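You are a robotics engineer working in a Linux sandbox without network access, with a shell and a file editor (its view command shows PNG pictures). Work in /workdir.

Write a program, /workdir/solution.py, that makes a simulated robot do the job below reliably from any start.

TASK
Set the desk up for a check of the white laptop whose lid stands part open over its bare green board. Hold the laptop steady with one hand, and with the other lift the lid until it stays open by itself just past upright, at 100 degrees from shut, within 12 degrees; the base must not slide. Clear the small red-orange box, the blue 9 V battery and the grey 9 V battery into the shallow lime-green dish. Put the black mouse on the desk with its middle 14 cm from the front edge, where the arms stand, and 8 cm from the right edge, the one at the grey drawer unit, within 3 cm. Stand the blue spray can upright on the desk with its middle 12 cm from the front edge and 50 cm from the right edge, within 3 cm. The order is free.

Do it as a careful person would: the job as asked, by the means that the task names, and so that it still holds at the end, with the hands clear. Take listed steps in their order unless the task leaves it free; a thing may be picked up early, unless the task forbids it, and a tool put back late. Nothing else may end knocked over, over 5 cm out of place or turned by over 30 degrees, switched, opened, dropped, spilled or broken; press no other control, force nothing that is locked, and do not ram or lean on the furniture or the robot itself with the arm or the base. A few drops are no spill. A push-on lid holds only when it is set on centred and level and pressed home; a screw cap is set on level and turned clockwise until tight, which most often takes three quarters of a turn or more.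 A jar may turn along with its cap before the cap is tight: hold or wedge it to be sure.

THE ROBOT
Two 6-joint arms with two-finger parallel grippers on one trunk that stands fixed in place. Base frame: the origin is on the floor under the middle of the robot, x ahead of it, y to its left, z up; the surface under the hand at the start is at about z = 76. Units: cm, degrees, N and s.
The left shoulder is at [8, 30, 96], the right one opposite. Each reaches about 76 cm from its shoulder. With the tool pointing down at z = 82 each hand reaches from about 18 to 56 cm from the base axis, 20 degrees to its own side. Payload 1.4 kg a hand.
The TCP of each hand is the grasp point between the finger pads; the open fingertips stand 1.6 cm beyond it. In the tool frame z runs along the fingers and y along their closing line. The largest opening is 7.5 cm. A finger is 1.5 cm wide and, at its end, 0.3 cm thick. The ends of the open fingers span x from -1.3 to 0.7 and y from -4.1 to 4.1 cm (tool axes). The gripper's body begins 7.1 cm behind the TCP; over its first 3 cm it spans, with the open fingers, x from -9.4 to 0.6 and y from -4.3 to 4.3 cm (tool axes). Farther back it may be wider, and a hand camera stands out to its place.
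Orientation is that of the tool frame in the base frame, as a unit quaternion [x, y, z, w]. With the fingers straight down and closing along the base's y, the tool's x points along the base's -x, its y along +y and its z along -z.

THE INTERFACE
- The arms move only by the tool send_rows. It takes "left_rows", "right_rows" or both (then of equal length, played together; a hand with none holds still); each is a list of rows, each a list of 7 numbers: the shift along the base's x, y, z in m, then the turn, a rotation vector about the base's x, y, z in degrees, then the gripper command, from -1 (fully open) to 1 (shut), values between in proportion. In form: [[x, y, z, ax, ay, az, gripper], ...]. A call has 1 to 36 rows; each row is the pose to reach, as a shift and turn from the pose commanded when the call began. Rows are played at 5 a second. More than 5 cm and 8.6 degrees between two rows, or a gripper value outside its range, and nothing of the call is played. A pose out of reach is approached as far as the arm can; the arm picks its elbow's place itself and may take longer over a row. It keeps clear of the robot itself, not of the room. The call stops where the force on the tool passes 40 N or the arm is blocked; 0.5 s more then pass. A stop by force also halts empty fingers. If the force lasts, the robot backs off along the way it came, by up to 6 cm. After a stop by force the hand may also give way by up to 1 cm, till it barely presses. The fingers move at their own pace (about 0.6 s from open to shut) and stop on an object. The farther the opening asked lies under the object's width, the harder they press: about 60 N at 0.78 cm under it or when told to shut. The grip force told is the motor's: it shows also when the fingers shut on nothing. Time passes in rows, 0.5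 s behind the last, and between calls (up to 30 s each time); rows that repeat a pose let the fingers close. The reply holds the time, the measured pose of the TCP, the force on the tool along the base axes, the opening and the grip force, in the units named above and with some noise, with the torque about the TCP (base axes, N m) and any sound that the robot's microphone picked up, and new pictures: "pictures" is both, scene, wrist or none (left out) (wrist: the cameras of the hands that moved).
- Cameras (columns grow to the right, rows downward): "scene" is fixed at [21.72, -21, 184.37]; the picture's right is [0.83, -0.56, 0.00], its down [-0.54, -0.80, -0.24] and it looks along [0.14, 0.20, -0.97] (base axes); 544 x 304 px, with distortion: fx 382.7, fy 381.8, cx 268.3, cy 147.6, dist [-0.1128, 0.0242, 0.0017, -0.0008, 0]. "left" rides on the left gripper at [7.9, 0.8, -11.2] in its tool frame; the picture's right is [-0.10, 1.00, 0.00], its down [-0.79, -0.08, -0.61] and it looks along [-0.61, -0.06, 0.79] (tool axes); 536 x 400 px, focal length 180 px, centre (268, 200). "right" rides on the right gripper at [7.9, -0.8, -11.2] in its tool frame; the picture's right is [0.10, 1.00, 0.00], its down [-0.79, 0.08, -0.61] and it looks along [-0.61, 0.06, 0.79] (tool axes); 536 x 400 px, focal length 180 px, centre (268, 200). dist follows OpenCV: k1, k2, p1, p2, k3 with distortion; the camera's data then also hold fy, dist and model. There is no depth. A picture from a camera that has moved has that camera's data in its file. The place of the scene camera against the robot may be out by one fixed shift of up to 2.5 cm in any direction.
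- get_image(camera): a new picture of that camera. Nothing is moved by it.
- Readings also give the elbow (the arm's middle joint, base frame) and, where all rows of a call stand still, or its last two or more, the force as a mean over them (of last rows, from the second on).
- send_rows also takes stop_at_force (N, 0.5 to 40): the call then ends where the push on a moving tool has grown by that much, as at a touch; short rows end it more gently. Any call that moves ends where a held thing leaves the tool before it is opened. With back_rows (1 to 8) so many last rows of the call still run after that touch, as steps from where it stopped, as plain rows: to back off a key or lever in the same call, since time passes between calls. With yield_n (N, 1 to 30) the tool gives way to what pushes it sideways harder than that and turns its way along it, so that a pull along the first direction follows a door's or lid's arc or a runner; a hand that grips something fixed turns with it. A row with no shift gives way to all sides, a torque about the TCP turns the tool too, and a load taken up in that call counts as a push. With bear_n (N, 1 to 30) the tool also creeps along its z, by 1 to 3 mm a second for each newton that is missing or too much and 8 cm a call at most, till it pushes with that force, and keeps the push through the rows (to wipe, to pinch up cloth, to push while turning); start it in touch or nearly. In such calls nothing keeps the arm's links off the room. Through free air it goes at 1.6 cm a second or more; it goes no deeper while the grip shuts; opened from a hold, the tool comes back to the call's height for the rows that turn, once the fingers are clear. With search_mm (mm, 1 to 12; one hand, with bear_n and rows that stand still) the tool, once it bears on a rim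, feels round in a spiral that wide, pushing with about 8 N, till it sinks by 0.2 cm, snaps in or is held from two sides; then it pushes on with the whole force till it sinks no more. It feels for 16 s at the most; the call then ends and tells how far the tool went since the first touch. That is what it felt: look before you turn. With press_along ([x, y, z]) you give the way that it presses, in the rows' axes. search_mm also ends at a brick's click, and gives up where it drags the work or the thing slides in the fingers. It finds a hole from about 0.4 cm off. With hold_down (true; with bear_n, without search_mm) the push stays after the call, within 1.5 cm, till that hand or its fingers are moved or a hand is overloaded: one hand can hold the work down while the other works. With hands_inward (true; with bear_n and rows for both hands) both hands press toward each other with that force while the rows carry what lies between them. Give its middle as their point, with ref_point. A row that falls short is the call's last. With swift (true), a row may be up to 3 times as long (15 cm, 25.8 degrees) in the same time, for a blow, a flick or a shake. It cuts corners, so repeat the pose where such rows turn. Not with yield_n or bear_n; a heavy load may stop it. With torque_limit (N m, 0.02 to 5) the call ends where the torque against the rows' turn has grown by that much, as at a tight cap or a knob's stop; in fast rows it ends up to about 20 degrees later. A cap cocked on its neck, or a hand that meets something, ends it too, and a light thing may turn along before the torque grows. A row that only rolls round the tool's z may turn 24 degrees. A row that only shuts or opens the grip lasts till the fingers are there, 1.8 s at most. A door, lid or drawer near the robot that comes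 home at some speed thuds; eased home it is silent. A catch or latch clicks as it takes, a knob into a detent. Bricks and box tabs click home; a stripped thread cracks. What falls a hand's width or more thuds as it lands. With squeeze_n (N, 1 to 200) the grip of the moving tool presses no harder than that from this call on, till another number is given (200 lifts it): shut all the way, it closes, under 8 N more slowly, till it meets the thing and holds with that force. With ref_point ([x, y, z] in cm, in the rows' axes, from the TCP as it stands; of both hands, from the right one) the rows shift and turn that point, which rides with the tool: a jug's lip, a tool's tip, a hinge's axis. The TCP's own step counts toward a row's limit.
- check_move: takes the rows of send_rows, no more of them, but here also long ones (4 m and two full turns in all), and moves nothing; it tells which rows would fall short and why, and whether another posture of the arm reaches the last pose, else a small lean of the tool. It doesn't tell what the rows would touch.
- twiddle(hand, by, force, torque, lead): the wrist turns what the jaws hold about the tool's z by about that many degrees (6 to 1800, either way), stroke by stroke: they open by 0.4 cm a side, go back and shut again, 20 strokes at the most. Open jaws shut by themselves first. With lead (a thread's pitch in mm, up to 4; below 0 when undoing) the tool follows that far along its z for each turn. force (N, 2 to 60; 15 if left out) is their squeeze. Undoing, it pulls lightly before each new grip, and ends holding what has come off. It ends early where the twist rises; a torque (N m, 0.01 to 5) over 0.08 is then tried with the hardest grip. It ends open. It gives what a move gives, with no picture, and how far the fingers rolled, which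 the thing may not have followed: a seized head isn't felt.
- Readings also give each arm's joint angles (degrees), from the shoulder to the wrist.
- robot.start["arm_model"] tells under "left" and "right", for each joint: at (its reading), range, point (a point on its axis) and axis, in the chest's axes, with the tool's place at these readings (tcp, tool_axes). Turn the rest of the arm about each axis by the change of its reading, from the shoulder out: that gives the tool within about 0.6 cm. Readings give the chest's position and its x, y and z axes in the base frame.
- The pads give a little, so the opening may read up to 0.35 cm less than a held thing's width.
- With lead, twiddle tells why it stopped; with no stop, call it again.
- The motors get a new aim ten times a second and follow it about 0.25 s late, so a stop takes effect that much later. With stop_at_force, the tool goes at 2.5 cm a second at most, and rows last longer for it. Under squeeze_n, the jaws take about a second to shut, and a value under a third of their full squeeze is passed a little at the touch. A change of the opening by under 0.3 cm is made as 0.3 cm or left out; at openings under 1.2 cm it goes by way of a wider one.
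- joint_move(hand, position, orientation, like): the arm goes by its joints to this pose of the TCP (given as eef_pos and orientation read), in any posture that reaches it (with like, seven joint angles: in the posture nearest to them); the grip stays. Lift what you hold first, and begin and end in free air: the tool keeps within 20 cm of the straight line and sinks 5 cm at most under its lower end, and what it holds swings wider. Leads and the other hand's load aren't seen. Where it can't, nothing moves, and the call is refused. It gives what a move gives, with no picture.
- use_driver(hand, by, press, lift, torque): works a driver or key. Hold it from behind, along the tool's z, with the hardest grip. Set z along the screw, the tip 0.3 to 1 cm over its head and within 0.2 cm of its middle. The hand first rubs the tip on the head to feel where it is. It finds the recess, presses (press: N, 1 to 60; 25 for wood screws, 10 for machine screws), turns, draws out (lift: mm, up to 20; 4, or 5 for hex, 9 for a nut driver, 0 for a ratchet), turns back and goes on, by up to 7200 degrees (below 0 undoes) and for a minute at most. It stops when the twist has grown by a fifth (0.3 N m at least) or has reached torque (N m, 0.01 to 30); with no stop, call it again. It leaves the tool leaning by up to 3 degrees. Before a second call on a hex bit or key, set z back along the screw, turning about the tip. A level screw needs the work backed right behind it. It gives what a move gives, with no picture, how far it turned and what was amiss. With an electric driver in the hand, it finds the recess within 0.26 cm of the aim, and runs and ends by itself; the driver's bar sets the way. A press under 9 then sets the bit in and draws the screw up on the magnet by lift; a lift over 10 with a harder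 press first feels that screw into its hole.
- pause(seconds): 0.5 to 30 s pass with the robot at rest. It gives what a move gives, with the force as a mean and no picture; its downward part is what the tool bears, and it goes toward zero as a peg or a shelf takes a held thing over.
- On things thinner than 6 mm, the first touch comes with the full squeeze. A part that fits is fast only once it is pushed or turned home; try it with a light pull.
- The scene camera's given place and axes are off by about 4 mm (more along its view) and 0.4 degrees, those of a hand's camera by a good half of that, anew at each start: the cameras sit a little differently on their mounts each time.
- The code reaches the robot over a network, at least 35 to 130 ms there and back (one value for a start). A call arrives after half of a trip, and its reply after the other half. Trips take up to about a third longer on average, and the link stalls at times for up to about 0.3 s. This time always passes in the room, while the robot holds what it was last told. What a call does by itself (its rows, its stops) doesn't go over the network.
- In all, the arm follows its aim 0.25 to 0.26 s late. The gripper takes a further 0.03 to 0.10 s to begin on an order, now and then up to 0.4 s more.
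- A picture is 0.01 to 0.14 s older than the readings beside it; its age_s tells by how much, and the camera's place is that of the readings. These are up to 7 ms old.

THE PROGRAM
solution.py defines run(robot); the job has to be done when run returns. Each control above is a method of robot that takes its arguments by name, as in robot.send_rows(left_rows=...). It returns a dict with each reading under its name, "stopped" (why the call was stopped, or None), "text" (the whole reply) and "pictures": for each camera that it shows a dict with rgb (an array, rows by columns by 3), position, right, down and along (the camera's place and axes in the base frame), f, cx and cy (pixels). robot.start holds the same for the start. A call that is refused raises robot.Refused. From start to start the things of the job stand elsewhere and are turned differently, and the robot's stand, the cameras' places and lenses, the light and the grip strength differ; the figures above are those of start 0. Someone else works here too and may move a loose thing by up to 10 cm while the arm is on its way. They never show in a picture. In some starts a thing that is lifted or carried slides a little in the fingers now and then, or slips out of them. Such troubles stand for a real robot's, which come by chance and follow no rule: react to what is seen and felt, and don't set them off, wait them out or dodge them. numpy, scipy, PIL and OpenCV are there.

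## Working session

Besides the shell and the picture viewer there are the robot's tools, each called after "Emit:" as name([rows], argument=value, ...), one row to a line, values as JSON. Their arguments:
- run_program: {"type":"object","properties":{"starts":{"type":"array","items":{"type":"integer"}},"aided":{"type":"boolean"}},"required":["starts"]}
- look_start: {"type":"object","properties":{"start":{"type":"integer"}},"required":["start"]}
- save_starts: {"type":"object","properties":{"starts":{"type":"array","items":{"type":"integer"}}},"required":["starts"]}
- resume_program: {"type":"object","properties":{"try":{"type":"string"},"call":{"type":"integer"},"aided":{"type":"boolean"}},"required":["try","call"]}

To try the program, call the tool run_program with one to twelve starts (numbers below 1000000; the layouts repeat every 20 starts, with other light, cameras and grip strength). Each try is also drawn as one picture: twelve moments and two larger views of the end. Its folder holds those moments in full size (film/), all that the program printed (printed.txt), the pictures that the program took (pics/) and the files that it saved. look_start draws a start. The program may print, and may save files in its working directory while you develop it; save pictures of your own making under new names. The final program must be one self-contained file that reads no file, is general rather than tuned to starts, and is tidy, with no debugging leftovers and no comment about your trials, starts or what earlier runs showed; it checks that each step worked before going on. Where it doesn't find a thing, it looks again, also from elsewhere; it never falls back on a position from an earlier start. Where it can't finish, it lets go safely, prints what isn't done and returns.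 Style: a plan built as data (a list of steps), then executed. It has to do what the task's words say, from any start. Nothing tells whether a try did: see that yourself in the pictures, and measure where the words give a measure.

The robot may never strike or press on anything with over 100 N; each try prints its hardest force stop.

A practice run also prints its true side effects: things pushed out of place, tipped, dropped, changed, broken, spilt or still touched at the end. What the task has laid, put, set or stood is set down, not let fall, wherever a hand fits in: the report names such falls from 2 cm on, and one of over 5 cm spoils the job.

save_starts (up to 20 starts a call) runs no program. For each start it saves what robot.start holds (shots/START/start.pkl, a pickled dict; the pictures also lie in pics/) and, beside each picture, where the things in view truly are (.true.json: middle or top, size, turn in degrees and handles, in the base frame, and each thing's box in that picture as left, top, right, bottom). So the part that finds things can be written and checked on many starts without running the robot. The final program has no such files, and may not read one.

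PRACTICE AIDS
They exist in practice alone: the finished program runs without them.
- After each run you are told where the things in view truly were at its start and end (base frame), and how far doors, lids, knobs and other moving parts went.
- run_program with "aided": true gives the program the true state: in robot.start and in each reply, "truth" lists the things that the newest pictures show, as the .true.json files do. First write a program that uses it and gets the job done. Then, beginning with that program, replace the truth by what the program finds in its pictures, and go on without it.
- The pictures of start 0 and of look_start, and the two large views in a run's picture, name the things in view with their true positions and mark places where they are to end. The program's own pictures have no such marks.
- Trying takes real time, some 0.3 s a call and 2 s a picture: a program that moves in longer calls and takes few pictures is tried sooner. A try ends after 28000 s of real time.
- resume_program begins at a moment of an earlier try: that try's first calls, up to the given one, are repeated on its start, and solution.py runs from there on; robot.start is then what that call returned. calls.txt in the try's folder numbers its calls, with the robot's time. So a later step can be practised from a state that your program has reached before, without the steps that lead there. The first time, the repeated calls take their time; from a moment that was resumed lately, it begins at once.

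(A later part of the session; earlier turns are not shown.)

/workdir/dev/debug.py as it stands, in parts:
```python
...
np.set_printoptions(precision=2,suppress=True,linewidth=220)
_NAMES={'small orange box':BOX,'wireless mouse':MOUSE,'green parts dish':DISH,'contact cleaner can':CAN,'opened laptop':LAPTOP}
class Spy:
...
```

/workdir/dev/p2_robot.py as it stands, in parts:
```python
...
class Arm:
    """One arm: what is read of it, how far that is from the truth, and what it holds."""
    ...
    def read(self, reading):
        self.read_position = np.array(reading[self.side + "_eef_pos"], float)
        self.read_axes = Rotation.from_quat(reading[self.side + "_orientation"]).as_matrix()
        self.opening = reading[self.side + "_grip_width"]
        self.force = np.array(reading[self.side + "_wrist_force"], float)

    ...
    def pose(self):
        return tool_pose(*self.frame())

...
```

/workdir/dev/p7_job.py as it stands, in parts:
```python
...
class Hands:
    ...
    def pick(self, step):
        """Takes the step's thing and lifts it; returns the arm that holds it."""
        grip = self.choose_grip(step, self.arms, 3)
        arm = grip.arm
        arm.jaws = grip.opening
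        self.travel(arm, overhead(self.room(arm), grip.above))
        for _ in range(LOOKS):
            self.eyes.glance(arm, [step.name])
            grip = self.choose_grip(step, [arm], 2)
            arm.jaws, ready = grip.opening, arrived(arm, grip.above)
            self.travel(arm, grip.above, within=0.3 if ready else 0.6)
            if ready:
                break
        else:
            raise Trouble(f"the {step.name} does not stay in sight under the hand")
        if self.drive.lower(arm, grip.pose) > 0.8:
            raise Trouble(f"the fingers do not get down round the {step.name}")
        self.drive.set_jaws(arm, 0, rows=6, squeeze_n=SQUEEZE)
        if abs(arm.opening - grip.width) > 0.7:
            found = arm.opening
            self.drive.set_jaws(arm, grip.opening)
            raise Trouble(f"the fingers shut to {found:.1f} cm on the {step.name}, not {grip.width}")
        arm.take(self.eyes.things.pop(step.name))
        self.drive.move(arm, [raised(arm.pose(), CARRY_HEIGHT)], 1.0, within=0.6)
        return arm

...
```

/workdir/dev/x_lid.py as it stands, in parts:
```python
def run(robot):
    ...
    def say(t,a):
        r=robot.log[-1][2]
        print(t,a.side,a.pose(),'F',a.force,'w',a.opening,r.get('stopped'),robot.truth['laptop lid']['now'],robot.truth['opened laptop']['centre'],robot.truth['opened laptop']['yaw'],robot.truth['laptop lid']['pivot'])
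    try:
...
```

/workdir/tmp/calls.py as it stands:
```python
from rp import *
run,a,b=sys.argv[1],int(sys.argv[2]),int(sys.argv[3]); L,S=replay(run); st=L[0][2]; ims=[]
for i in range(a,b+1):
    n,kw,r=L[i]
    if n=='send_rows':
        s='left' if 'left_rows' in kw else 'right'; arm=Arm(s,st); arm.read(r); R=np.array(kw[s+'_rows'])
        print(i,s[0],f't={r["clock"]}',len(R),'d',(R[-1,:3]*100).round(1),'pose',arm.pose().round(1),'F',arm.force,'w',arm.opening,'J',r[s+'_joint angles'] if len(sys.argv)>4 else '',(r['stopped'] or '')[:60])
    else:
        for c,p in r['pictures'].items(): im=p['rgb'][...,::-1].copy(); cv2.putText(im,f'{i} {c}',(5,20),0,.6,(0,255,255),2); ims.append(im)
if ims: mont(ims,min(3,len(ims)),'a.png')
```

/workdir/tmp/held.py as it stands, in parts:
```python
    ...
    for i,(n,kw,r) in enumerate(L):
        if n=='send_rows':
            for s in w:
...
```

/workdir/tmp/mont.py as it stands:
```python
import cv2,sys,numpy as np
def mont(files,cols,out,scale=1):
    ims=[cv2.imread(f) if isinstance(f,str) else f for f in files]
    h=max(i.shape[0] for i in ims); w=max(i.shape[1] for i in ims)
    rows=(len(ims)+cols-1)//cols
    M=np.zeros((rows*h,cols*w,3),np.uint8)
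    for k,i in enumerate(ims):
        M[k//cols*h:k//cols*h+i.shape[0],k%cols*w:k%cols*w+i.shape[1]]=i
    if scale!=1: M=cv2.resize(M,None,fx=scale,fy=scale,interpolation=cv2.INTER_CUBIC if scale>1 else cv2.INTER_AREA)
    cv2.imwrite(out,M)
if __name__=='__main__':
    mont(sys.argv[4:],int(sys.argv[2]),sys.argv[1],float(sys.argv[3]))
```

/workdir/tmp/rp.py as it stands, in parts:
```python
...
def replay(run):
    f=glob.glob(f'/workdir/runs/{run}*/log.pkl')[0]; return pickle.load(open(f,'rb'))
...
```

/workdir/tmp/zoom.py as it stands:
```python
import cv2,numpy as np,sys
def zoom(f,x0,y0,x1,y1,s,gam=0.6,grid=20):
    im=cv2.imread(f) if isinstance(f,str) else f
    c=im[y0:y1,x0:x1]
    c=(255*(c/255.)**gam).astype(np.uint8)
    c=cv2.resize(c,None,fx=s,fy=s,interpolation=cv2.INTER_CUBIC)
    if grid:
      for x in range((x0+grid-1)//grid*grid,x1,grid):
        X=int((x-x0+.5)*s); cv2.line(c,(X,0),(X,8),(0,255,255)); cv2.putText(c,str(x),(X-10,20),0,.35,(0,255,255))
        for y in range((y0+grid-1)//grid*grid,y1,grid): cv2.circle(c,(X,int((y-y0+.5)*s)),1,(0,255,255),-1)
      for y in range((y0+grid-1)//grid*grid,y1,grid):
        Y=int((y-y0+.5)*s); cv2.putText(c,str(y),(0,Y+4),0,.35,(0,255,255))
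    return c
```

View /workdir/start0/pics/000_scene.png

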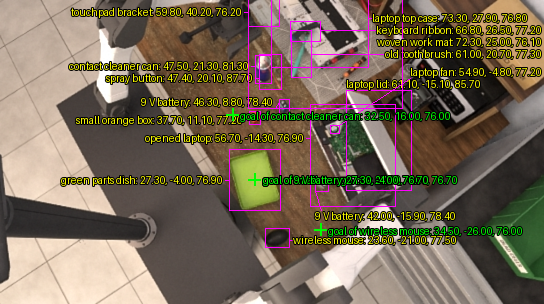

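```bash
cd /workdir/tmp; python3 - <<'E'
from rp import *
for run in ('009_start0','009_start1','009_start3'):
    L,S=replay(run); st=L[0][2]
    print(run)
    on=False
    for i,(n,kw,r) in enumerate(L):
        if n!='send_rows': continue
        if kw.get('squeeze_n')==20: on=True
        if not on: continue
        t=[x for x in r['truth'] if x['name']=='opened laptop']; l=[x for x in r['truth'] if x['name']=='laptop lid']
        s='left' if 'left_rows' in kw else 'right'
        A=[Arm(k,st) for k in('left','right')]; [a.read(r) for a in A]
        print(i,s[0],len(kw[s+'_rows']),'L',A[0].pose().round(1),A[0].force,'R',A[1].pose().round(1),A[1].force,t and (t[0]['centre'],t[0]['yaw']),l and l[0]['centre'])
        if A[0].pose()[2]>95 and A[1].pose()[2]>95 and i>5 and len(kw[s+'_rows'])>10 and s=='left' : break
E
```

```text
009_start0
133 l 2 L [ 31.4  34.6 100.1 -60.9  30.3   1.7] [-2.5 -1.5 -0.9] R [ 30.9 -35.4  99.6  53.   29.3   4.3] [-1.2  2.6 -2.3] ([56.7, -14.3, 76.9], -100.0) [61.1, -15.1, 85.7]
134 r 2 L [ 31.5  34.6 100.2 -60.9  30.3   1.7] [-2.8 -1.2 -1.4] R [ 30.9 -35.4  99.6  53.2  29.4   4.4] [-0.5  1.6 -0.7] ([56.7, -14.3, 76.9], -100.0) [61.1, -15.1, 85.7]
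135 l 32 L [ 49.6  -7.8  92.   50.4   1.6 -29. ] [0.8 0.1 2.1] R [ 30.9 -35.4  99.6  53.2  29.4   4.4] [-0.4  1.3 -0.9] ([56.7, -14.3, 76.9], -100.0) [61.1, -15.1, 85.7]
137 l 6 L [ 49.   -8.2  82.5  50.3   1.  -29.8] [0.5 0.7 0.9] R [ 30.9 -35.5  99.6  53.2  29.4   4.4] [-0.9  1.3  0. ] ([56.7, -14.3, 76.9], -100.0) [61.1, -15.1, 85.7]
139 l 4 L [ 48.6  -8.2  80.8  50.3   0.8 -29.5] [-0.1  0.9  1.3] R [ 30.9 -35.5  99.6  53.2  29.4   4.4] [-1.3  2.  -0.6] ([56.7, -14.3, 76.9], -100.0) [61.1, -15.1, 85.7]
140 l 4 L [ 48.9  -8.1  79.4  50.5   0.9 -30. ] [-3.8  3.   3.9] R [ 30.9 -35.5  99.6  53.2  29.4   4.4] [-1.4  2.1 -0.7] ([56.7, -14.3, 76.9], -100.0) [61.1, -15.1, 85.7]
141 l 2 L [ 48.8  -8.4  79.4  50.3   0.7 -30.2] [-2.8  3.1  3.4] R [ 30.9 -35.5  99.6  53.2  29.4   4.4] [-0.6  1.5 -0.5] ([56.7, -14.3, 76.9], -100.0) [61.1, -15.1, 85.7]
142 l 9 L [ 48.6  -8.2  78.9  50.2   0.6 -29.1] [-2.6  2.6 15. ] R [ 30.9 -35.5  99.6  53.1  29.4   4.5] [-0.7  1.2 -1.7] ([56.7, -14.3, 76.9], -100.0) [61.1, -15.1, 85.7]
143 r 18 L [ 48.6  -8.2  78.9  50.2   0.6 -29.1] [-2.   1.6 14.3] R [ 44.1 -21.8  88.6  -0.9  77.3  15.3] [ 0.6 -0.5  2.1] ([56.7, -14.3, 76.9], -100.0) [61.0, -15.1, 85.7]
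144 r 7 L [ 48.6  -8.2  78.9  50.2   0.6 -29.1] [-1.8  2.3 15.4] R [ 52.  -19.8  88.8  -0.1  77.6  14.9] [-2.5 -1.7  1.9] ([56.7, -14.3, 76.9], -100.0) [61.0, -15.1, 85.7]
145 r 28 L [ 48.6  -8.3  78.9  50.3   0.6 -29.3] [-1.9  1.7 14.3] R [ 65.6 -22.   91.2  -0.1  73.3  16.1] [-7.3  1.1 -0.1] ([56.8, -14.2, 76.9], -100.0) [67.5, -16.1, 87.1]
146 r 5 L [ 48.6  -8.3  78.9  50.3   0.6 -29.3] [-2.1  3.2 15.3] R [ 67.1 -22.9  93.8   0.1  78.9  14.4] [ 1.1  0.9 -1.6] ([56.8, -14.2, 76.9], -100.0) [68.1, -16.2, 86.9]
147 r 7 L [ 48.6  -8.3  78.9  50.3   0.6 -29.3] [-2.4  2.5 14.3] R [ 60.  -25.4  94.9  -1.2  81.3  14.9] [ 4.3  1.  -1.1] ([56.8, -14.2, 76.9], -100.0) [68.1, -16.2, 86.9]
148 l 2 L [ 48.7  -8.3  79.   50.3   0.5 -29.5] [-0.7  1.4 10.3] R [ 60.  -25.4  94.9  -1.2  81.3  14.9] [ 3.3  0.1 -0.2] ([56.8, -14.2, 76.9], -100.0) [68.1, -16.2, 86.9]
149 l 2 L [ 48.8  -8.4  79.2  50.3   0.4 -29.8] [-2.4  2.3  8.8] R [ 60.  -25.4  94.9  -1.2  81.3  14.9] [ 3.7 -0.1 -0.7] ([56.8, -14.2, 76.9], -100.0) [68.1, -16.2, 86.9]
150 l 2 L [ 48.9  -8.4  79.2  50.3   0.2 -30.1] [0.5 2.1 6.7] R [ 60.  -25.4  94.9  -1.2  81.3  14.9] [ 3.4  1.4 -1.4] ([56.8, -14.2, 76.9], -100.0) [68.1, -16.2, 86.9]
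151 l 2 L [ 48.9  -8.4  79.3  50.4   0.3 -30.5] [ 1.3 -0.5  3.2] R [ 59.9 -25.4  94.9  -1.2  81.3  14.9] [ 4.3  0.5 -1.2] ([56.8, -14.2, 76.9], -100.0) [68.1, -16.2, 86.9]
152 l 5 L [ 48.5  -8.   81.1  50.4   0.4 -28.7] [ 0.8  0.8 -2.4] R [ 59.9 -25.4  94.9  -1.2  81.3  14.9] [ 3.6  0.3 -1.1] ([56.8, -14.2, 76.9], -100.0) [68.1, -16.2, 86.9]
153 r 21 L [ 48.5  -8.1  81.2  50.4   0.4 -28.7] [ 0.5 -0.4 -1.7] R [ 31.2 -35.6 100.4  53.8  31.    3.7] [ 2.4 -1.1  2.2] ([56.8, -14.2, 76.9], -100.0) [68.1, -16.2, 86.9]
154 l 9 L [ 48.3  -8.   91.7  50.4   0.8 -28. ] [-0.1  0.3 -2. ] R [ 31.2 -35.6 100.4  53.8  31.    3.7] [ 3.2 -1.5  1.4] ([56.8, -14.2, 76.9], -100.0) [68.1, -16.2, 86.9]
155 l 32 L [ 31.   33.8 100.8 -61.3  30.6   2.4] [-2.6 -1.7 -2.6] R [ 31.2 -35.6 100.4  53.8  31.    3.7] [ 2.5 -1.5  1.7] ([56.8, -14.2, 76.9], -100.0) [68.1, -16.2, 86.9]
009_start1
103 l 2 L [ 30.6  35.7  99.6 -55.4  29.8  -5.3] [-1.2 -1.6 -1.6] R [ 31.8 -33.8 100.7  59.3  28.1  -4.5] [ 1.   0.4 -0.5] ([61.7, -9.3, 76.9], -100.0) [66.1, -10.1, 85.7]
104 r 2 L [ 30.6  35.7  99.6 -55.4  29.8  -5.3] [-1.7 -1.1 -0.7] R [ 31.7 -33.7 100.9  59.5  28.3  -4.8] [-0.9  0.5 -1. ] ([61.7, -9.3, 76.9], -100.0) [66.1, -10.1, 85.7]
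105 l 33 L [ 54.1  -4.   91.8  57.3  -0.5 -23.4] [1.2 0.3 2.5] R [ 31.7 -33.7 100.9  59.5  28.4  -4.9] [-0.7  0.3 -1.5] ([61.7, -9.3, 76.9], -100.0) [66.1, -10.1, 85.7]
107 l 7 L [ 54.4  -2.1  80.   57.3  -0.6 -23.7] [-8.2  4.2  0.5] R [ 31.7 -33.7 100.9  59.5  28.4  -4.9] [-0.1 -0.1 -1.5] ([61.7, -9.3, 76.9], -100.0) [66.1, -10.1, 85.7]
108 l 2 L [ 54.2  -2.   79.7  57.5  -1.3 -23.8] [10.8 -6.2 -1.7] R [ 31.7 -33.7 100.9  59.5  28.4  -4.9] [-0.8  1.2 -0.6] ([61.7, -9.3, 76.9], -100.0) [66.1, -10.1, 85.7]
109 l 2 L [ 54.4  -2.2  80.8  57.   -0.8 -24.4] [ 9.9 -4.3 -1.1] R [ 31.7 -33.8 100.9  59.5  28.4  -4.9] [-0.2  0.4  0.7] ([61.7, -9.3, 76.9], -100.0) [66.1, -10.1, 85.7]
111 l 3 L [ 54.8  -2.   79.8  57.7  -0.7 -25.2] [ 0.6 -0.6  0.1] R [ 31.7 -33.7 100.9  59.5  28.4  -4.9] [-0.6  1.4 -0.6] ([61.7, -9.3, 76.9], -100.0) [66.1, -10.1, 85.7]
112 l 2 L [ 54.6  -2.1  79.6  57.5  -0.8 -25. ] [0.2 0.7 2.1] R [ 31.7 -33.8 100.9  59.5  28.4  -4.9] [-0.5 -0.2 -0.1] ([61.7, -9.3, 76.9], -100.0) [66.1, -10.1, 85.7]
113 l 4 L [ 54.7  -2.3  78.   57.5  -0.8 -25.4] [0.1 0.9 2.8] R [ 31.7 -33.8 100.9  59.5  28.4  -4.9] [-0.3  0.3 -1.1] ([61.7, -9.3, 76.9], -100.0) [66.1, -10.1, 85.7]
114 l 2 L [ 54.8  -2.2  77.9  57.7  -0.9 -25.3] [ 2.3 -0.1  3.2] R [ 31.7 -33.8 100.9  59.5  28.4  -4.9] [-0.6  1.3  0.3] ([61.7, -9.3, 76.9], -100.0) [66.1, -10.1, 85.7]
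115 l 9 L [ 54.6  -2.   77.7  57.9  -0.6 -24.4] [-4.6  2.8 13.1] R [ 31.7 -33.8 100.9  59.5  28.4  -4.9] [-0.6  0.5 -1.1] ([61.7, -9.3, 76.9], -100.0) [66.1, -10.1, 85.7]
116 r 19 L [ 54.6  -2.   77.7  57.9  -0.6 -24.4] [-5.4  2.6 13.1] R [ 48.4 -18.   89.3  10.3  82.7   1.4] [-2.3 -2.3  3.6] ([61.7, -9.3, 76.9], -100.0) [66.0, -10.1, 85.7]
117 r 7 L [ 54.6  -2.   77.7  57.9  -0.6 -24.4] [-4.2  3.  13.7] R [ 56.  -15.9  88.9  11.7  82.8   0.1] [-3.9  0.1  1.4] ([61.7, -9.3, 76.9], -100.0) [66.0, -10.1, 85.7]
118 r 28 L [ 55.2  -2.3  77.6  58.   -0.4 -26. ] [-3.7  1.4 11.7] R [ 69.8 -17.2  91.6  13.1  78.5   0.9] [-8.1  0.2 -0.7] ([63.0, -8.9, 76.9], -95.0) [73.0, -9.8, 87.2]
119 r 5 L [ 55.2  -2.3  77.6  58.   -0.4 -26. ] [-3.8  1.6 12. ] R [ 71.  -19.1  93.7  16.4  82.7  -5.2] [-4.4 -0.3 -0.8] ([63.0, -8.9, 76.9], -95.0) [73.9, -9.8, 87.1]
120 r 7 L [ 55.2  -2.3  77.6  58.   -0.4 -26. ] [-3.7  1.7 11.9] R [ 64.  -22.1  94.5  21.7  84.7 -11.9] [ 4.1  1.5 -1.8] ([63.0, -8.9, 76.9], -95.0) [73.9, -9.8, 87.1]
121 l 2 L [ 55.2  -2.3  77.6  58.   -0.5 -26.2] [-3.5  2.7  9.1] R [ 64.  -22.1  94.5  21.7  84.7 -11.9] [ 4.7  1.9 -1.5] ([63.0, -8.9, 76.9], -95.0) [73.9, -9.8, 87.1]
122 l 2 L [ 55.4  -2.4  77.7  58.1  -0.6 -26.5] [ 3.8 -1.4  6.3] R [ 64.  -22.1  94.5  21.7  84.7 -11.9] [ 4.2  1.6 -1.5] ([63.0, -8.9, 76.9], -95.0) [73.9, -9.8, 87.1]
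123 l 2 L [ 55.4  -2.5  77.8  58.   -0.7 -26.8] [ 3.4 -2.2  3.7] R [ 64.  -22.1  94.5  21.6  84.7 -11.9] [ 5.2  0.9 -1.4] ([63.0, -8.9, 76.9], -95.0) [73.9, -9.8, 87.1]
124 l 2 L [ 55.4  -2.5  77.9  58.1  -0.9 -27. ] [ 7.2 -3.5  1.3] R [ 64.  -22.1  94.5  21.6  84.7 -11.9] [ 4.1  1.  -1.9] ([63.0, -8.9, 76.9], -95.0) [73.9, -9.8, 87.1]
125 l 5 L [ 54.4  -1.9  79.7  58.1  -1.2 -23.8] [ 0.  -0.1 -2.7] R [ 64.  -22.1  94.5  21.6  84.7 -11.9] [ 3.7  1.2 -1.7] ([63.0, -8.8, 76.9], -95.0) [73.8, -9.8, 87.1]
126 r 21 L [ 54.4  -2.   79.7  58.1  -1.3 -23.9] [-0.2  0.4 -2.3] R [ 30.8 -35.  100.8  59.8  28.9  -4.5] [ 0.7  0.9 -1.1] ([63.0, -8.8, 76.9], -95.0) [73.8, -9.8, 87.1]
127 l 9 L [ 54.1  -1.7  90.1  58.2  -1.  -22.7] [ 0.8  0.  -1.9] R [ 30.8 -35.  100.8  59.8  28.9  -4.5] [1.7 0.3 0.3] ([63.0, -8.8, 76.9], -95.0) [73.8, -9.8, 87.1]
128 l 33 L [ 30.   36.4 100.  -56.4  30.3  -4.1] [-1.7 -1.6 -1.7] R [ 30.8 -35.  100.9  59.8  28.9  -4.5] [1.1 1.9 0.1] ([63.0, -8.8, 76.9], -95.0) [73.8, -9.8, 87.1]
009_start3
110 l 2 L [ 31.9  34.8 100.9 -62.6  29.9   4.3] [-2.  -1.2 -1.9] R [ 32.  -33.4  99.8  57.5  30.8  -3.2] [-1.8  1.6 -1. ] ([51.7, -14.3, 76.9], -100.0) [56.1, -15.1, 85.7]
111 r 2 L [ 31.9  34.8 101.  -62.6  29.9   4.3] [-1.5 -1.8 -1.8] R [ 31.9 -33.3  99.8  57.4  30.6  -2.8] [-2.3  0.6 -0.8] ([51.7, -14.3, 76.9], -100.0) [56.1, -15.1, 85.7]
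112 l 32 L [ 44.7  -8.1  92.1  46.2   3.3 -29.4] [-3.5  3.2 -0.9] R [ 32.  -33.3  99.8  57.4  30.7  -2.9] [-1.7  0.1 -1. ] ([51.7, -14.3, 76.9], -100.0) [56.1, -15.1, 85.7]
114 l 6 L [ 43.5  -9.5  82.6  46.1   1.9 -31. ] [ 1.  -1.2  2.3] R [ 32.  -33.3  99.8  57.4  30.7  -2.9] [-0.8  1.1 -2.4] ([51.7, -14.3, 76.9], -100.0) [56.1, -15.1, 85.7]
116 l 3 L [ 43.8  -9.3  81.1  46.6   2.  -30.9] [-0.3 -0.2  1.5] R [ 32.  -33.3  99.8  57.4  30.7  -2.9] [-1.4  0.6 -1.7] ([51.7, -14.3, 76.9], -100.0) [56.1, -15.1, 85.7]
117 l 4 L [ 43.8  -9.4  79.6  46.5   2.  -31.1] [-3.3  2.6  2.1] R [ 32.  -33.3  99.8  57.4  30.7  -2.9] [-1.9  1.2 -0.8] ([51.7, -14.3, 76.9], -100.0) [56.1, -15.1, 85.7]
118 l 2 L [ 43.8  -9.4  79.6  46.5   1.9 -31. ] [-2.7  1.5  1.7] R [ 32.  -33.3  99.8  57.4  30.7  -2.9] [-1.6  0.7 -1.8] ([51.7, -14.3, 76.9], -100.0) [56.1, -15.1, 85.7]
119 l 9 L [ 43.5  -9.3  79.2  46.2   1.2 -30. ] [-0.8 -0.4 12.6] R [ 32.  -33.3  99.8  57.4  30.7  -2.9] [-1.3  0.8 -2. ] ([51.7, -14.3, 76.9], -100.0) [56.1, -15.1, 85.7]
120 r 17 L [ 43.5  -9.3  79.2  46.1   1.1 -29.9] [ 0.2  0.1 13.4] R [ 38.6 -22.6  89.7   5.9  74.1   7.6] [-0.3 -1.1  2.4] ([51.7, -14.3, 76.9], -100.0) [56.0, -15.1, 85.7]
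121 r 7 L [ 43.5  -9.3  79.2  46.1   1.1 -29.9] [-0.3  0.1 13. ] R [ 46.3 -20.6  89.8   6.4  74.6   7.6] [-2.7 -0.8  1.5] ([51.7, -14.3, 76.9], -100.0) [56.0, -15.1, 85.7]
122 r 28 L [ 43.5  -9.3  79.2  46.1   0.9 -30.1] [-0.9 -0.3 11.8] R [ 60.5 -22.8  93.8   6.5  72.8   8.1] [-5.1  1.3  0.3] ([51.7, -14.2, 76.9], -100.0) [63.4, -16.4, 86.8]
123 r 7 L [ 43.5  -9.3  79.2  46.1   0.9 -30.1] [-0.1  0.5 12.4] R [ 53.  -25.2  93.7   8.2  72.7   6.1] [ 4.1  1.3 -1. ] ([51.7, -14.2, 76.9], -100.0) [63.4, -16.4, 86.8]
124 l 2 L [ 43.5  -9.5  79.3  46.    0.9 -30.6] [ 2.  -0.9  8.5] R [ 53.  -25.2  93.7   8.2  72.7   6.1] [3.5 0.4 0.2] ([51.7, -14.2, 76.9], -100.0) [63.4, -16.4, 86.8]
125 l 2 L [ 43.6  -9.5  79.4  46.    0.8 -30.7] [-1.5  2.7  8.1] R [ 53.  -25.2  93.7   8.2  72.7   6.1] [ 4.3  0.7 -0.9] ([51.7, -14.2, 76.9], -100.0) [63.4, -16.4, 86.8]
126 l 2 L [ 43.8  -9.4  79.5  46.2   0.9 -30.9] [-0.2  1.1  3.8] R [ 53.  -25.2  93.7   8.2  72.7   6.1] [ 2.2 -0.4 -1.2] ([51.7, -14.2, 76.9], -100.0) [63.4, -16.4, 86.8]
127 l 2 L [ 43.8  -9.5  79.6  45.9   0.9 -31.1] [-1.3  2.3  2.2] R [ 53.  -25.2  93.7   8.2  72.7   6.1] [ 3.6  1.  -0.3] ([51.7, -14.2, 76.9], -100.0) [63.4, -16.4, 86.8]
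128 l 5 L [ 43.5  -9.1  81.7  46.1   1.2 -29.7] [ 0.1 -0.2 -2.2] R [ 53.  -25.2  93.7   8.2  72.7   6.1] [ 3.   0.1 -0.4] ([51.7, -14.2, 76.9], -100.0) [63.4, -16.4, 86.8]
129 r 18 L [ 43.5  -9.1  81.8  46.1   1.2 -29.8] [-0.1  0.2 -1.6] R [ 30.7 -35.6 100.4  58.   29.9  -4.1] [-2.1  0.8 -2.4] ([51.7, -14.2, 76.9], -100.0) [63.4, -16.4, 86.8]
130 l 9 L [ 43.6  -9.   92.2  46.2   1.4 -29.5] [ 0.9  0.  -2.6] R [ 30.7 -35.6 100.4  57.9  29.9  -4. ] [-0.2  2.  -0.9] ([51.7, -14.2, 76.9], -100.0) [63.4, -16.4, 86.8]
131 l 31 L [ 31.7  33.7 101.1 -62.2  30.6   3.8] [-1.8 -2.2 -2.7] R [ 30.8 -35.6 100.4  58.   29.9  -4.2] [-0.6  0.8 -1.8] ([51.7, -14.2, 76.9], -100.0) [63.4, -16.4, 86.8]
```

```bash
cd /workdir/tmp; python3 calls.py 009_start1 26 41
```

```text
27 l t=49.5 13 d [ 27.7 -19.5  -8.9] pose [ 57.3  16.1  90.6 -74.7  48.8  -8.8] F [11.5  0.6  1.9] w 5.24 J  
29 l t=52.2 7 d [  1.    0.8 -10.4] pose [ 58.3  16.3  80.9 -72.2  48.4 -10.6] F [-1.8  0.3 -0.4] w 6.04 J  
31 l t=60.7 22 d [-12.3  -8.6   2.6] pose [ 46.4   7.8  83.7 -20.3   6.    0.8] F [ 4.5 -1.3  1.2] w 5.14 J  
33 l t=65.8 18 d [12.6  9.5 -0.6] pose [58.7 17.1 83.1 36.4 38.1  3.7] F [-4.6  2.6  0.8] w 6.04 J  
35 l t=68.2 7 d [ 0.  -0.   7.9] pose [58.8 17.2 90.5 36.  37.5  4.8] F [-0.8  1.  -0.5] w 6.04 J  
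36 l t=73.0 21 d [-28.6  19.3   8.8] pose [ 30.3  36.7  99.2 -55.7  29.6  -4. ] F [-0.7 -1.5 -0.7] w 6.04 J  
40 l t=77.7 13 d [ 25.  -20.5  -8.5] pose [ 55.2  16.5  91.4 -78.4  48.7  -5.8] F [-4.4 -0.1  0.2] w 5.14 J  
```

View /workdir/tmp/a.png

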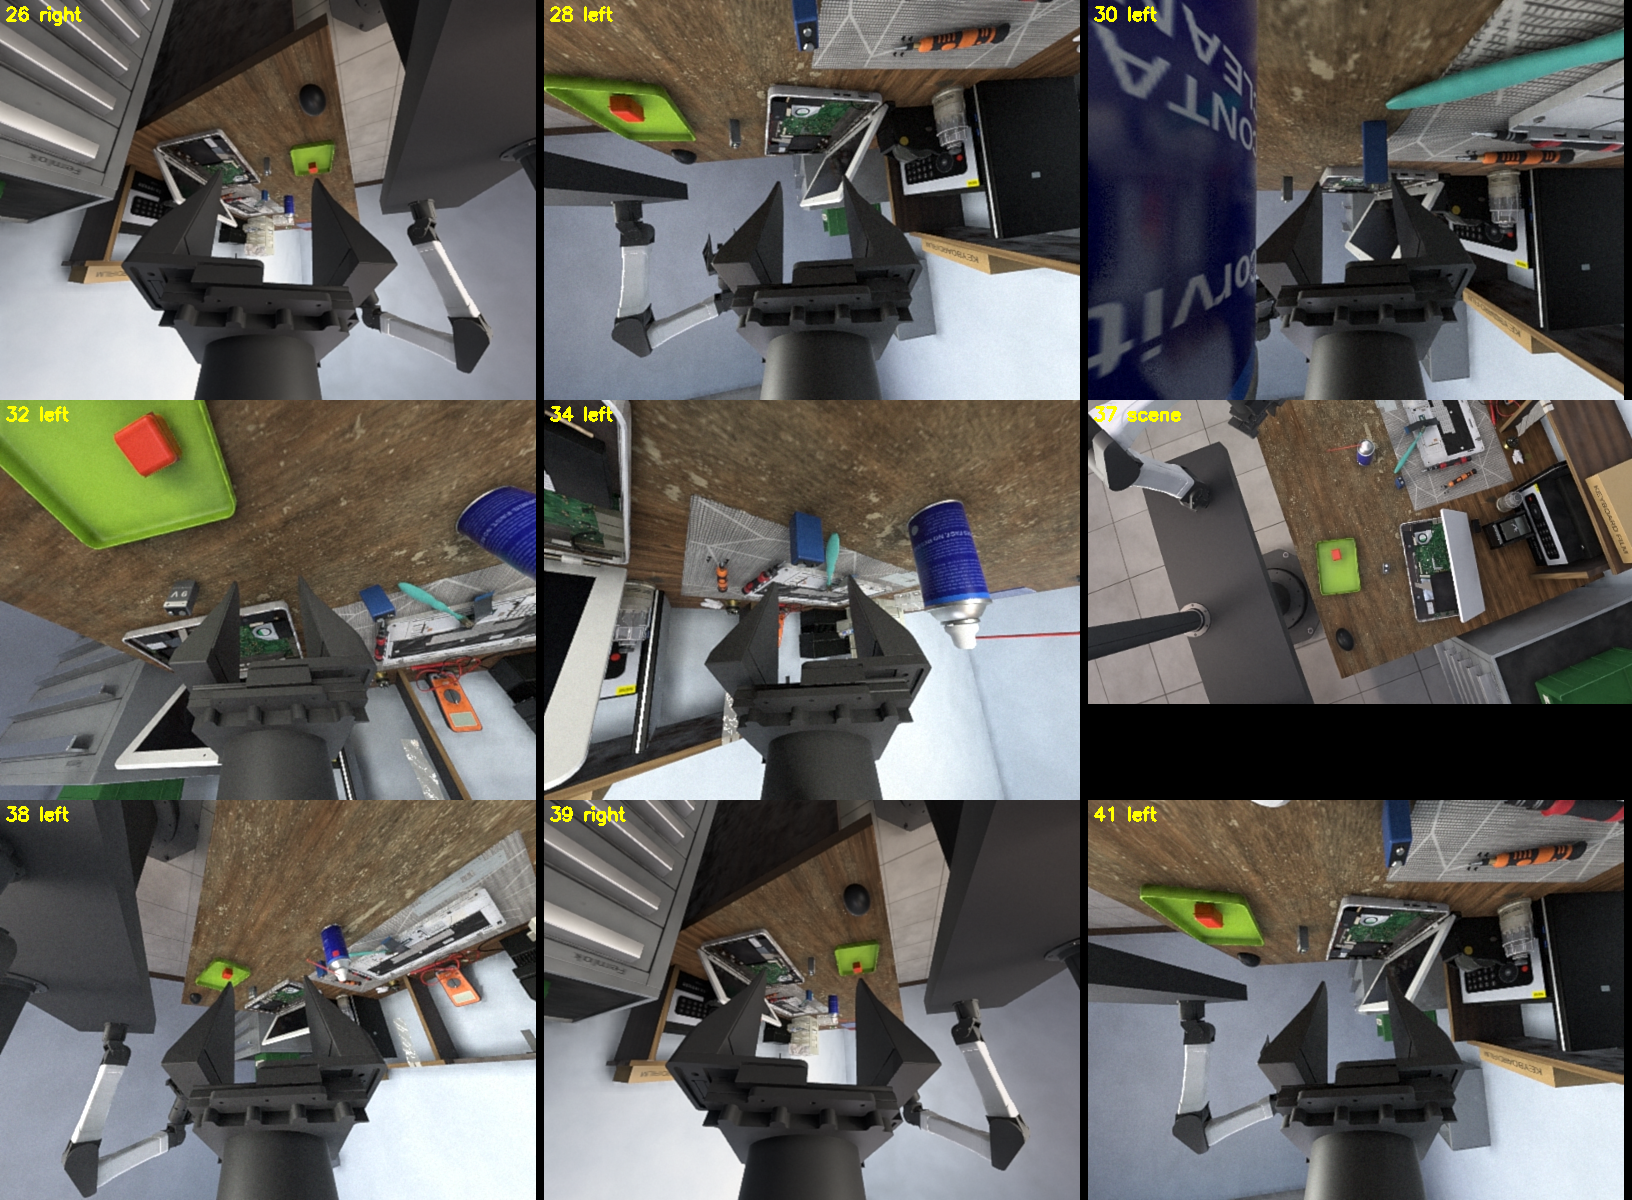

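```bash
cd /workdir; cat tmp/mont.py; cat tmp/util.py; cat runs/009_start3/debug.txt | cut -c1-220 | sed -n 1,200p | grep -n -A40 "Step: stand the mouse" | head -70; ls runs/009_start1 runs/009_start1/film
```

```text
import cv2,sys,numpy as np
def mont(files,cols,out,scale=1):
    ims=[cv2.imread(f) if isinstance(f,str) else f for f in files]
    h=max(i.shape[0] for i in ims); w=max(i.shape[1] for i in ims)
    rows=(len(ims)+cols-1)//cols
    M=np.zeros((rows*h,cols*w,3),np.uint8)
    for k,i in enumerate(ims):
        M[k//cols*h:k//cols*h+i.shape[0],k%cols*w:k%cols*w+i.shape[1]]=i
    if scale!=1: M=cv2.resize(M,None,fx=scale,fy=scale,interpolation=cv2.INTER_CUBIC if scale>1 else cv2.INTER_AREA)
    cv2.imwrite(out,M)
if __name__=='__main__':
    mont(sys.argv[4:],int(sys.argv[2]),sys.argv[1],float(sys.argv[3]))
import json,pickle,numpy as np,cv2,glob,os
from scipy.spatial.transform import Rotation as Rot
np.set_printoptions(precision=2,suppress=True,linewidth=200)
def load(s):
    st=pickle.load(open(f'/workdir/shots/{s}/start.pkl','rb'))
    L=[];seen=set()
    for c in ['scene','left','right']:
        for x in json.load(open(f'/workdir/shots/{s}/pics/000_{c}.true.json'))['things']:
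            k=(x['name'],tuple(x.get('centre',x.get('top'))))
            if k not in seen: seen.add(k);L.append(x)
    return st,L
def proj(p,P):
    P=np.asarray(P,float); d=P-np.asarray(p['position'])
    z=d@np.asarray(p['along']); x=d@np.asarray(p['right'])/z; y=d@np.asarray(p['down'])/z
    if 'dist' in p:
        k1,k2,p1,p2,k3=p['dist']; r=x*x+y*y; g=1+r*(k1+r*(k2+r*k3))
        x,y=x*g+2*p1*x*y+p2*(r+2*x*x), y*g+p1*(r+2*y*y)+2*p2*x*y
    return np.stack([p['f']*x+p['cx'],p.get('fy',p['f'])*y+p['cy']],-1)
def ortho(p,z,xr=(0,90),yr=(-50,50),res=0.15):
    xs=np.arange(xr[1],xr[0],-res); ys=np.arange(yr[1],yr[0],-res)
    X,Y=np.meshgrid(xs,ys,indexing='ij')
    uv=proj(p,np.stack([X,Y,np.full_like(X,z)],-1)).astype(np.float32)
    return cv2.remap(p['rgb'],uv[...,0],uv[...,1],cv2.INTER_CUBIC)
def save(f,rgb): cv2.imwrite(f,rgb[...,::-1])
49:Step: stand the mouse 14 cm from the front and 8 cm from the right
50-[ 70 t=121.9]   grip right [ 18.8 -11.8  78.   20.  -10.    0. ] open 7.5 merit 1.5 0.4s
51-[ 72 t=127.5]   align [ 1.22 -2.17  0.62 -0.65 -0.33 -0.09]
52-[ 72 t=127.5] look 1  | mous 19.3,-11.7 -72 (e 0.3,0.0 0)  0.1s
53-[ 72 t=127.5]   grip right [ 19.1 -11.8  78.   17.5 -10.    0. ] open 7.5 merit 2.7 0.3s
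54-[ 72 t=127.5]   route right [ 20. -14.  92.  20. -10.  -0.] [ 20. -12.  86.  16. -11.  -0.] [ 19. -12.  82.  17. -10.   0.] 0.1s
55-Trouble: the right hand stays 2.1 cm short of its aim
56-[ 81 t=138.0]   align [ 1.25  1.92 -0.82  0.46 -0.48  0.24]
57-[ 81 t=138.0] look 3  | lapt 51.7,-14.5 -10 lid 54 (e -0.0,-0.2 0) | dish 22.9,3.5 10 (e 0.4,0.2 -2) | spra 42.0,21.9 -39 (e 0.1,-0.1 19) | mous 19.0,-11.7 -70 (e -0.0,0.0 3) | red- 19.1,2.6 15 (e 0.1,0.1 1) | blue 26.1,
58:Step: stand the mouse 14 cm from the front and 8 cm from the right
59-[ 81 t=138.0]   grip right [ 18.8 -11.8  78.   20.  -10.    0. ] open 7.5 merit 1.4 0.4s
60-[ 83 t=143.3]   align [ 1.14 -2.02  0.79 -0.59 -0.29 -0.03]
61-[ 83 t=143.3] look 1  | mous 19.3,-11.7 -65 (e 0.3,-0.0 8)  0.1s
62-[ 83 t=143.3]   grip right [ 19.1 -11.8  78.   25.  -10.    0. ] open 7.5 merit 1.7 0.4s
63-[ 83 t=143.3]   route right [ 20. -14.  92.  20. -10.  -0.] [ 20. -12.  86.  22. -11.  -0.] [ 19. -12.  82.  25. -10.   0.] 0.1s
64-Trouble: the right hand stays 3.8 cm short of its aim
65-[ 92 t=153.2]   align [ 1.27  1.92 -0.75  0.44 -0.39  0.23]
66-[ 92 t=153.2] look 3  | lapt 51.7,-14.5 -10 lid 54 (e -0.0,-0.2 0) | dish 22.9,3.4 11 (e 0.4,0.1 -1) | spra 42.1,21.9 -39 (e 0.2,-0.1 19) | mous 19.1,-11.7 -71 (e 0.1,0.0 2) | red- 19.1,2.6 14 (e 0.1,0.1 -0) | blue 26.1,
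67-Step: stand the spray can 12 cm from the front and 50 cm from the right
68-[ 92 t=153.2]   grip left [ 41.8  22.3  83.7 300.   30.    0. ] open 7.5 merit 3.5 0.8s
69-[ 94 t=157.2] look 1  | spra 42.0,22.3 -39 (e 0.1,0.3 19)  0.1s
70-[ 94 t=157.2]   grip left [ 41.8  22.7  83.7 300.   30.    0. ] open 7.5 merit 4.4 0.5s
71-[ 97 t=163.0]   lower left [ 41.8  22.7  83.7 300.   30.    0. ] from [-0.11  0.12] miss [-0.1  -0.07 -0.01  0.   -0.06 -0.09] calls 1 F [0.3 0.3 1.9]
72-[ 98 t=166.2]   jaws left 0 -> 4.54
73-[101 t=170.4] look 1   0.0s
74-[103 t=173.8]   lower left [ 27.3  16.3  83.2 -65.5  29.7  -0.6] from [0.03 0.03] miss [ 0.18 -0.14  0.17  0.02  0.2   0.29] calls 1 F [-0.1  0.7  1.2]
75-[104 t=175.5]   jaws left 7.5 -> 7.49
76-[109 t=180.5] look 3  | lapt 51.7,-14.5 -10 lid 54 (e -0.0,-0.2 0) | dish 22.8,3.4 11 (e 0.3,0.1 -1) | mous 19.0,-11.7 -70 (e -0.0,0.0 3) | red- 19.1,2.6 14 (e 0.1,0.1 -0) | blue 26.1,4.1 30 (e 0.1,-0.1 29) | grey 24.9,2
77-Step: hold the laptop and lift its lid to 100 degrees
78-[110 t=187.0]   jaws left 0 -> 0.0
79-[111 t=192.4]   jaws right 0 -> 0.07
80-[113 t=199.4]   align [ 1.07  1.09 -0.46  0.92 -0.21  0.21]
81-[113 t=199.4] look 1   0.0s
82-[115 t=201.5] look 1   0.0s
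83-[118 t=205.3]   lower left [ 44.2  -7.9  78.5  48.5  -0.  -28. ] from [ 0.2  -0.12] miss [ 0.23 -0.2   0.22  0.05  0.02 -0.63] calls 2 F [-2.7  1.5  1.7]
84-[119 t=207.7]   lean [ 44.1  -8.   78.3  48.4  -0.6 -27.6] [-0.8 -0.4 12.6]
85-[124 t=223.1]   lean [ 44.1  -8.2  78.4  48.2  -1.  -28.2] [ 2.  -0.9  8.5]
86-[125 t=224.1]   lean [ 44.2  -8.2  78.5  48.2  -1.1 -28.3] [-1.5  2.7  8.1]
87-[126 t=225.1]   lean [ 44.4  -8.1  78.6  48.4  -1.  -28.5] [-0.2  1.1  3.8]
88-[127 t=226.1]   lean [ 44.4  -8.2  78.7  48.1  -1.  -28.7] [-1.3  2.3  2.2]
89-[128 t=227.7]   route right [ 53. -25.  93.  13.  68.   2.] [ 46. -28.  98.  22.  63.   2.] [ 40. -31.  98.  30.  48.   1.] [ 31. -35. 100.  58.  30.  -0.] 0.1s
90-[134 t=241.1]   align [ 0.47 -1.57  0.56 -0.82 -0.6   0.18]
91-[134 t=241.1] look 3  | lapt 51.7,-14.4 -10 lid 106 (e 0.0,-0.2 0) | dish 22.9,3.4 11 (e 0.4,0.1 -1) | mous 19.0,-11.7 -70 (e -0.0,0.0 3) | red- 19.1,2.5 15 (e 0.1,0.0 1) | blue 26.1,4.2 32 (e 0.1,-0.0 32) | grey 25.0,2.
92:Step: stand the mouse 14 cm from the front and 8 cm from the right
93-[134 t=241.1]   grip right [ 18.8 -11.8  78.   20.  -10.    0. ] open 7.5 merit 1.4 0.4s
94-[136 t=246.4]   align [ 1.29 -2.21  0.77 -0.49 -0.55 -0.16]
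95-[136 t=246.4] look 1  | mous 19.3,-11.7 -72 (e 0.3,0.0 0)  0.1s
96-[136 t=246.4]   grip right [ 19.1 -11.8  78.   17.5 -10.    0. ] open 7.5 merit 2.7 0.3s
97-[136 t=246.4]   route right [ 20. -14.  92.  20. -10.  -1.] [ 20. -12.  86.  16. -11.  -0.] [ 19. -12.  82.  17. -10.   0.] 0.1s
98-Trouble: the right hand stays 1.8 cm short of its aim
99-[145 t=256.9]   align [ 1.31  1.91 -0.84  0.51 -0.36  0.23]
100-[145 t=256.9] look 3  | lapt 51.7,-14.5 -10 lid 106 (e 0.0,-0.3 0) | dish 22.8,3.4 12 (e 0.3,0.1 0) | mous 19.0,-11.7 -70 (e 0.0,0.0 3) | red- 19.1,2.5 14 (e 0.1,0.0 -0) | blue 26.1,4.2 31 (e 0.1,-0.0 30) | grey 25.0,2.3
101:Step: stand the mouse 14 cm from the front and 8 cm from the right
102-[145 t=256.9]   grip right [ 18.8 -11.8  78.   20.  -10.    0. ] open 7.5 merit 1.5 0.4s
103-[147 t=262.1]   align [ 1.1  -2.03  0.84 -0.61 -0.38 -0.1 ]
104-[147 t=262.1] look 1  | mous 19.3,-11.7 -72 (e 0.3,-0.0 0)  0.1s
105-[147 t=262.1]   grip right [ 19.1 -11.8  78.   17.5 -10.    0. ] open 7.5 merit 2.7 0.3s
106-[147 t=262.1]   route right [ 20. -14.  92.  20. -10.  -0.] [ 20. -12.  86.  16. -11.  -0.] [ 19. -12.  82.  17. -10.   0.] 0.1s
107-Trouble: the right hand stays 1.6 cm short of its aim
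108-[156 t=272.9]   align [ 1.3   1.91 -0.83  0.49 -0.41  0.27]
109-[156 t=272.9] look 3  | lapt 51.7,-14.5 -10 lid 106 (e 0.0,-0.3 0) | dish 23.0,3.5 11 (e 0.5,0.2 -1) | mous 19.0,-11.7 -70 (e 0.0,0.0 3) | red- 19.1,2.6 14 (e 0.1,0.1 -0) | blue 26.0,4.2 34 (e 0.0,-0.0 33) | grey 25.0,2.
110:Step: stand the mouse 14 cm from the front and 8 cm from the right
111-[156 t=272.9]   grip right [ 18.8 -11.8  78.   20.  -10.    0. ] open 7.5 merit 1.5 0.3s
112-[158 t=278.1]   align [ 1.15 -2.02  0.81 -0.58 -0.3  -0.09]
113-[158 t=278.1] look 1  | mous 19.3,-11.7 -70 (e 0.3,-0.0 3)  0.1s
114-[158 t=278.1]   grip right [ 19.1 -11.8  78.   20.  -10.    0. ] open 7.5 merit 2.4 0.3s
115-[158 t=278.1]   route right [ 20. -14.  92.  20. -10.  -0.] [ 20. -12.  86.  18. -11.  -0.] [ 19. -12.  82.  20. -10.   0.] 0.1s
116-Trouble: the right hand stays 3.5 cm short of its aim
117-[167 t=287.9]   align [ 1.25  1.96 -0.77  0.44 -0.41  0.28]
118-[167 t=287.9] look 3  | lapt 51.7,-14.5 -10 lid 107 (e 0.0,-0.3 0) | dish 23.0,3.4 11 (e 0.5,0.1 -1) | mous 19.0,-11.7 -70 (e -0.0,0.0 3) | red- 19.1,2.6 15 (e 0.1,0.1 1) | blue 26.1,4.1 30 (e 0.1,-0.1 29) | grey 25.0,2.
runs/009_start1:
calls.txt
debug.txt
film
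film.png
log.pkl
pics
printed.txt
solution.py

runs/009_start1/film:
00_0s.png
01_21s.png
02_41s.png
03_66s.png
04_81s.png
05_105s.png
06_123s.png
07_146s.png
08_174s.png
09_219s.png
10_241s.png
11_245s.png
```

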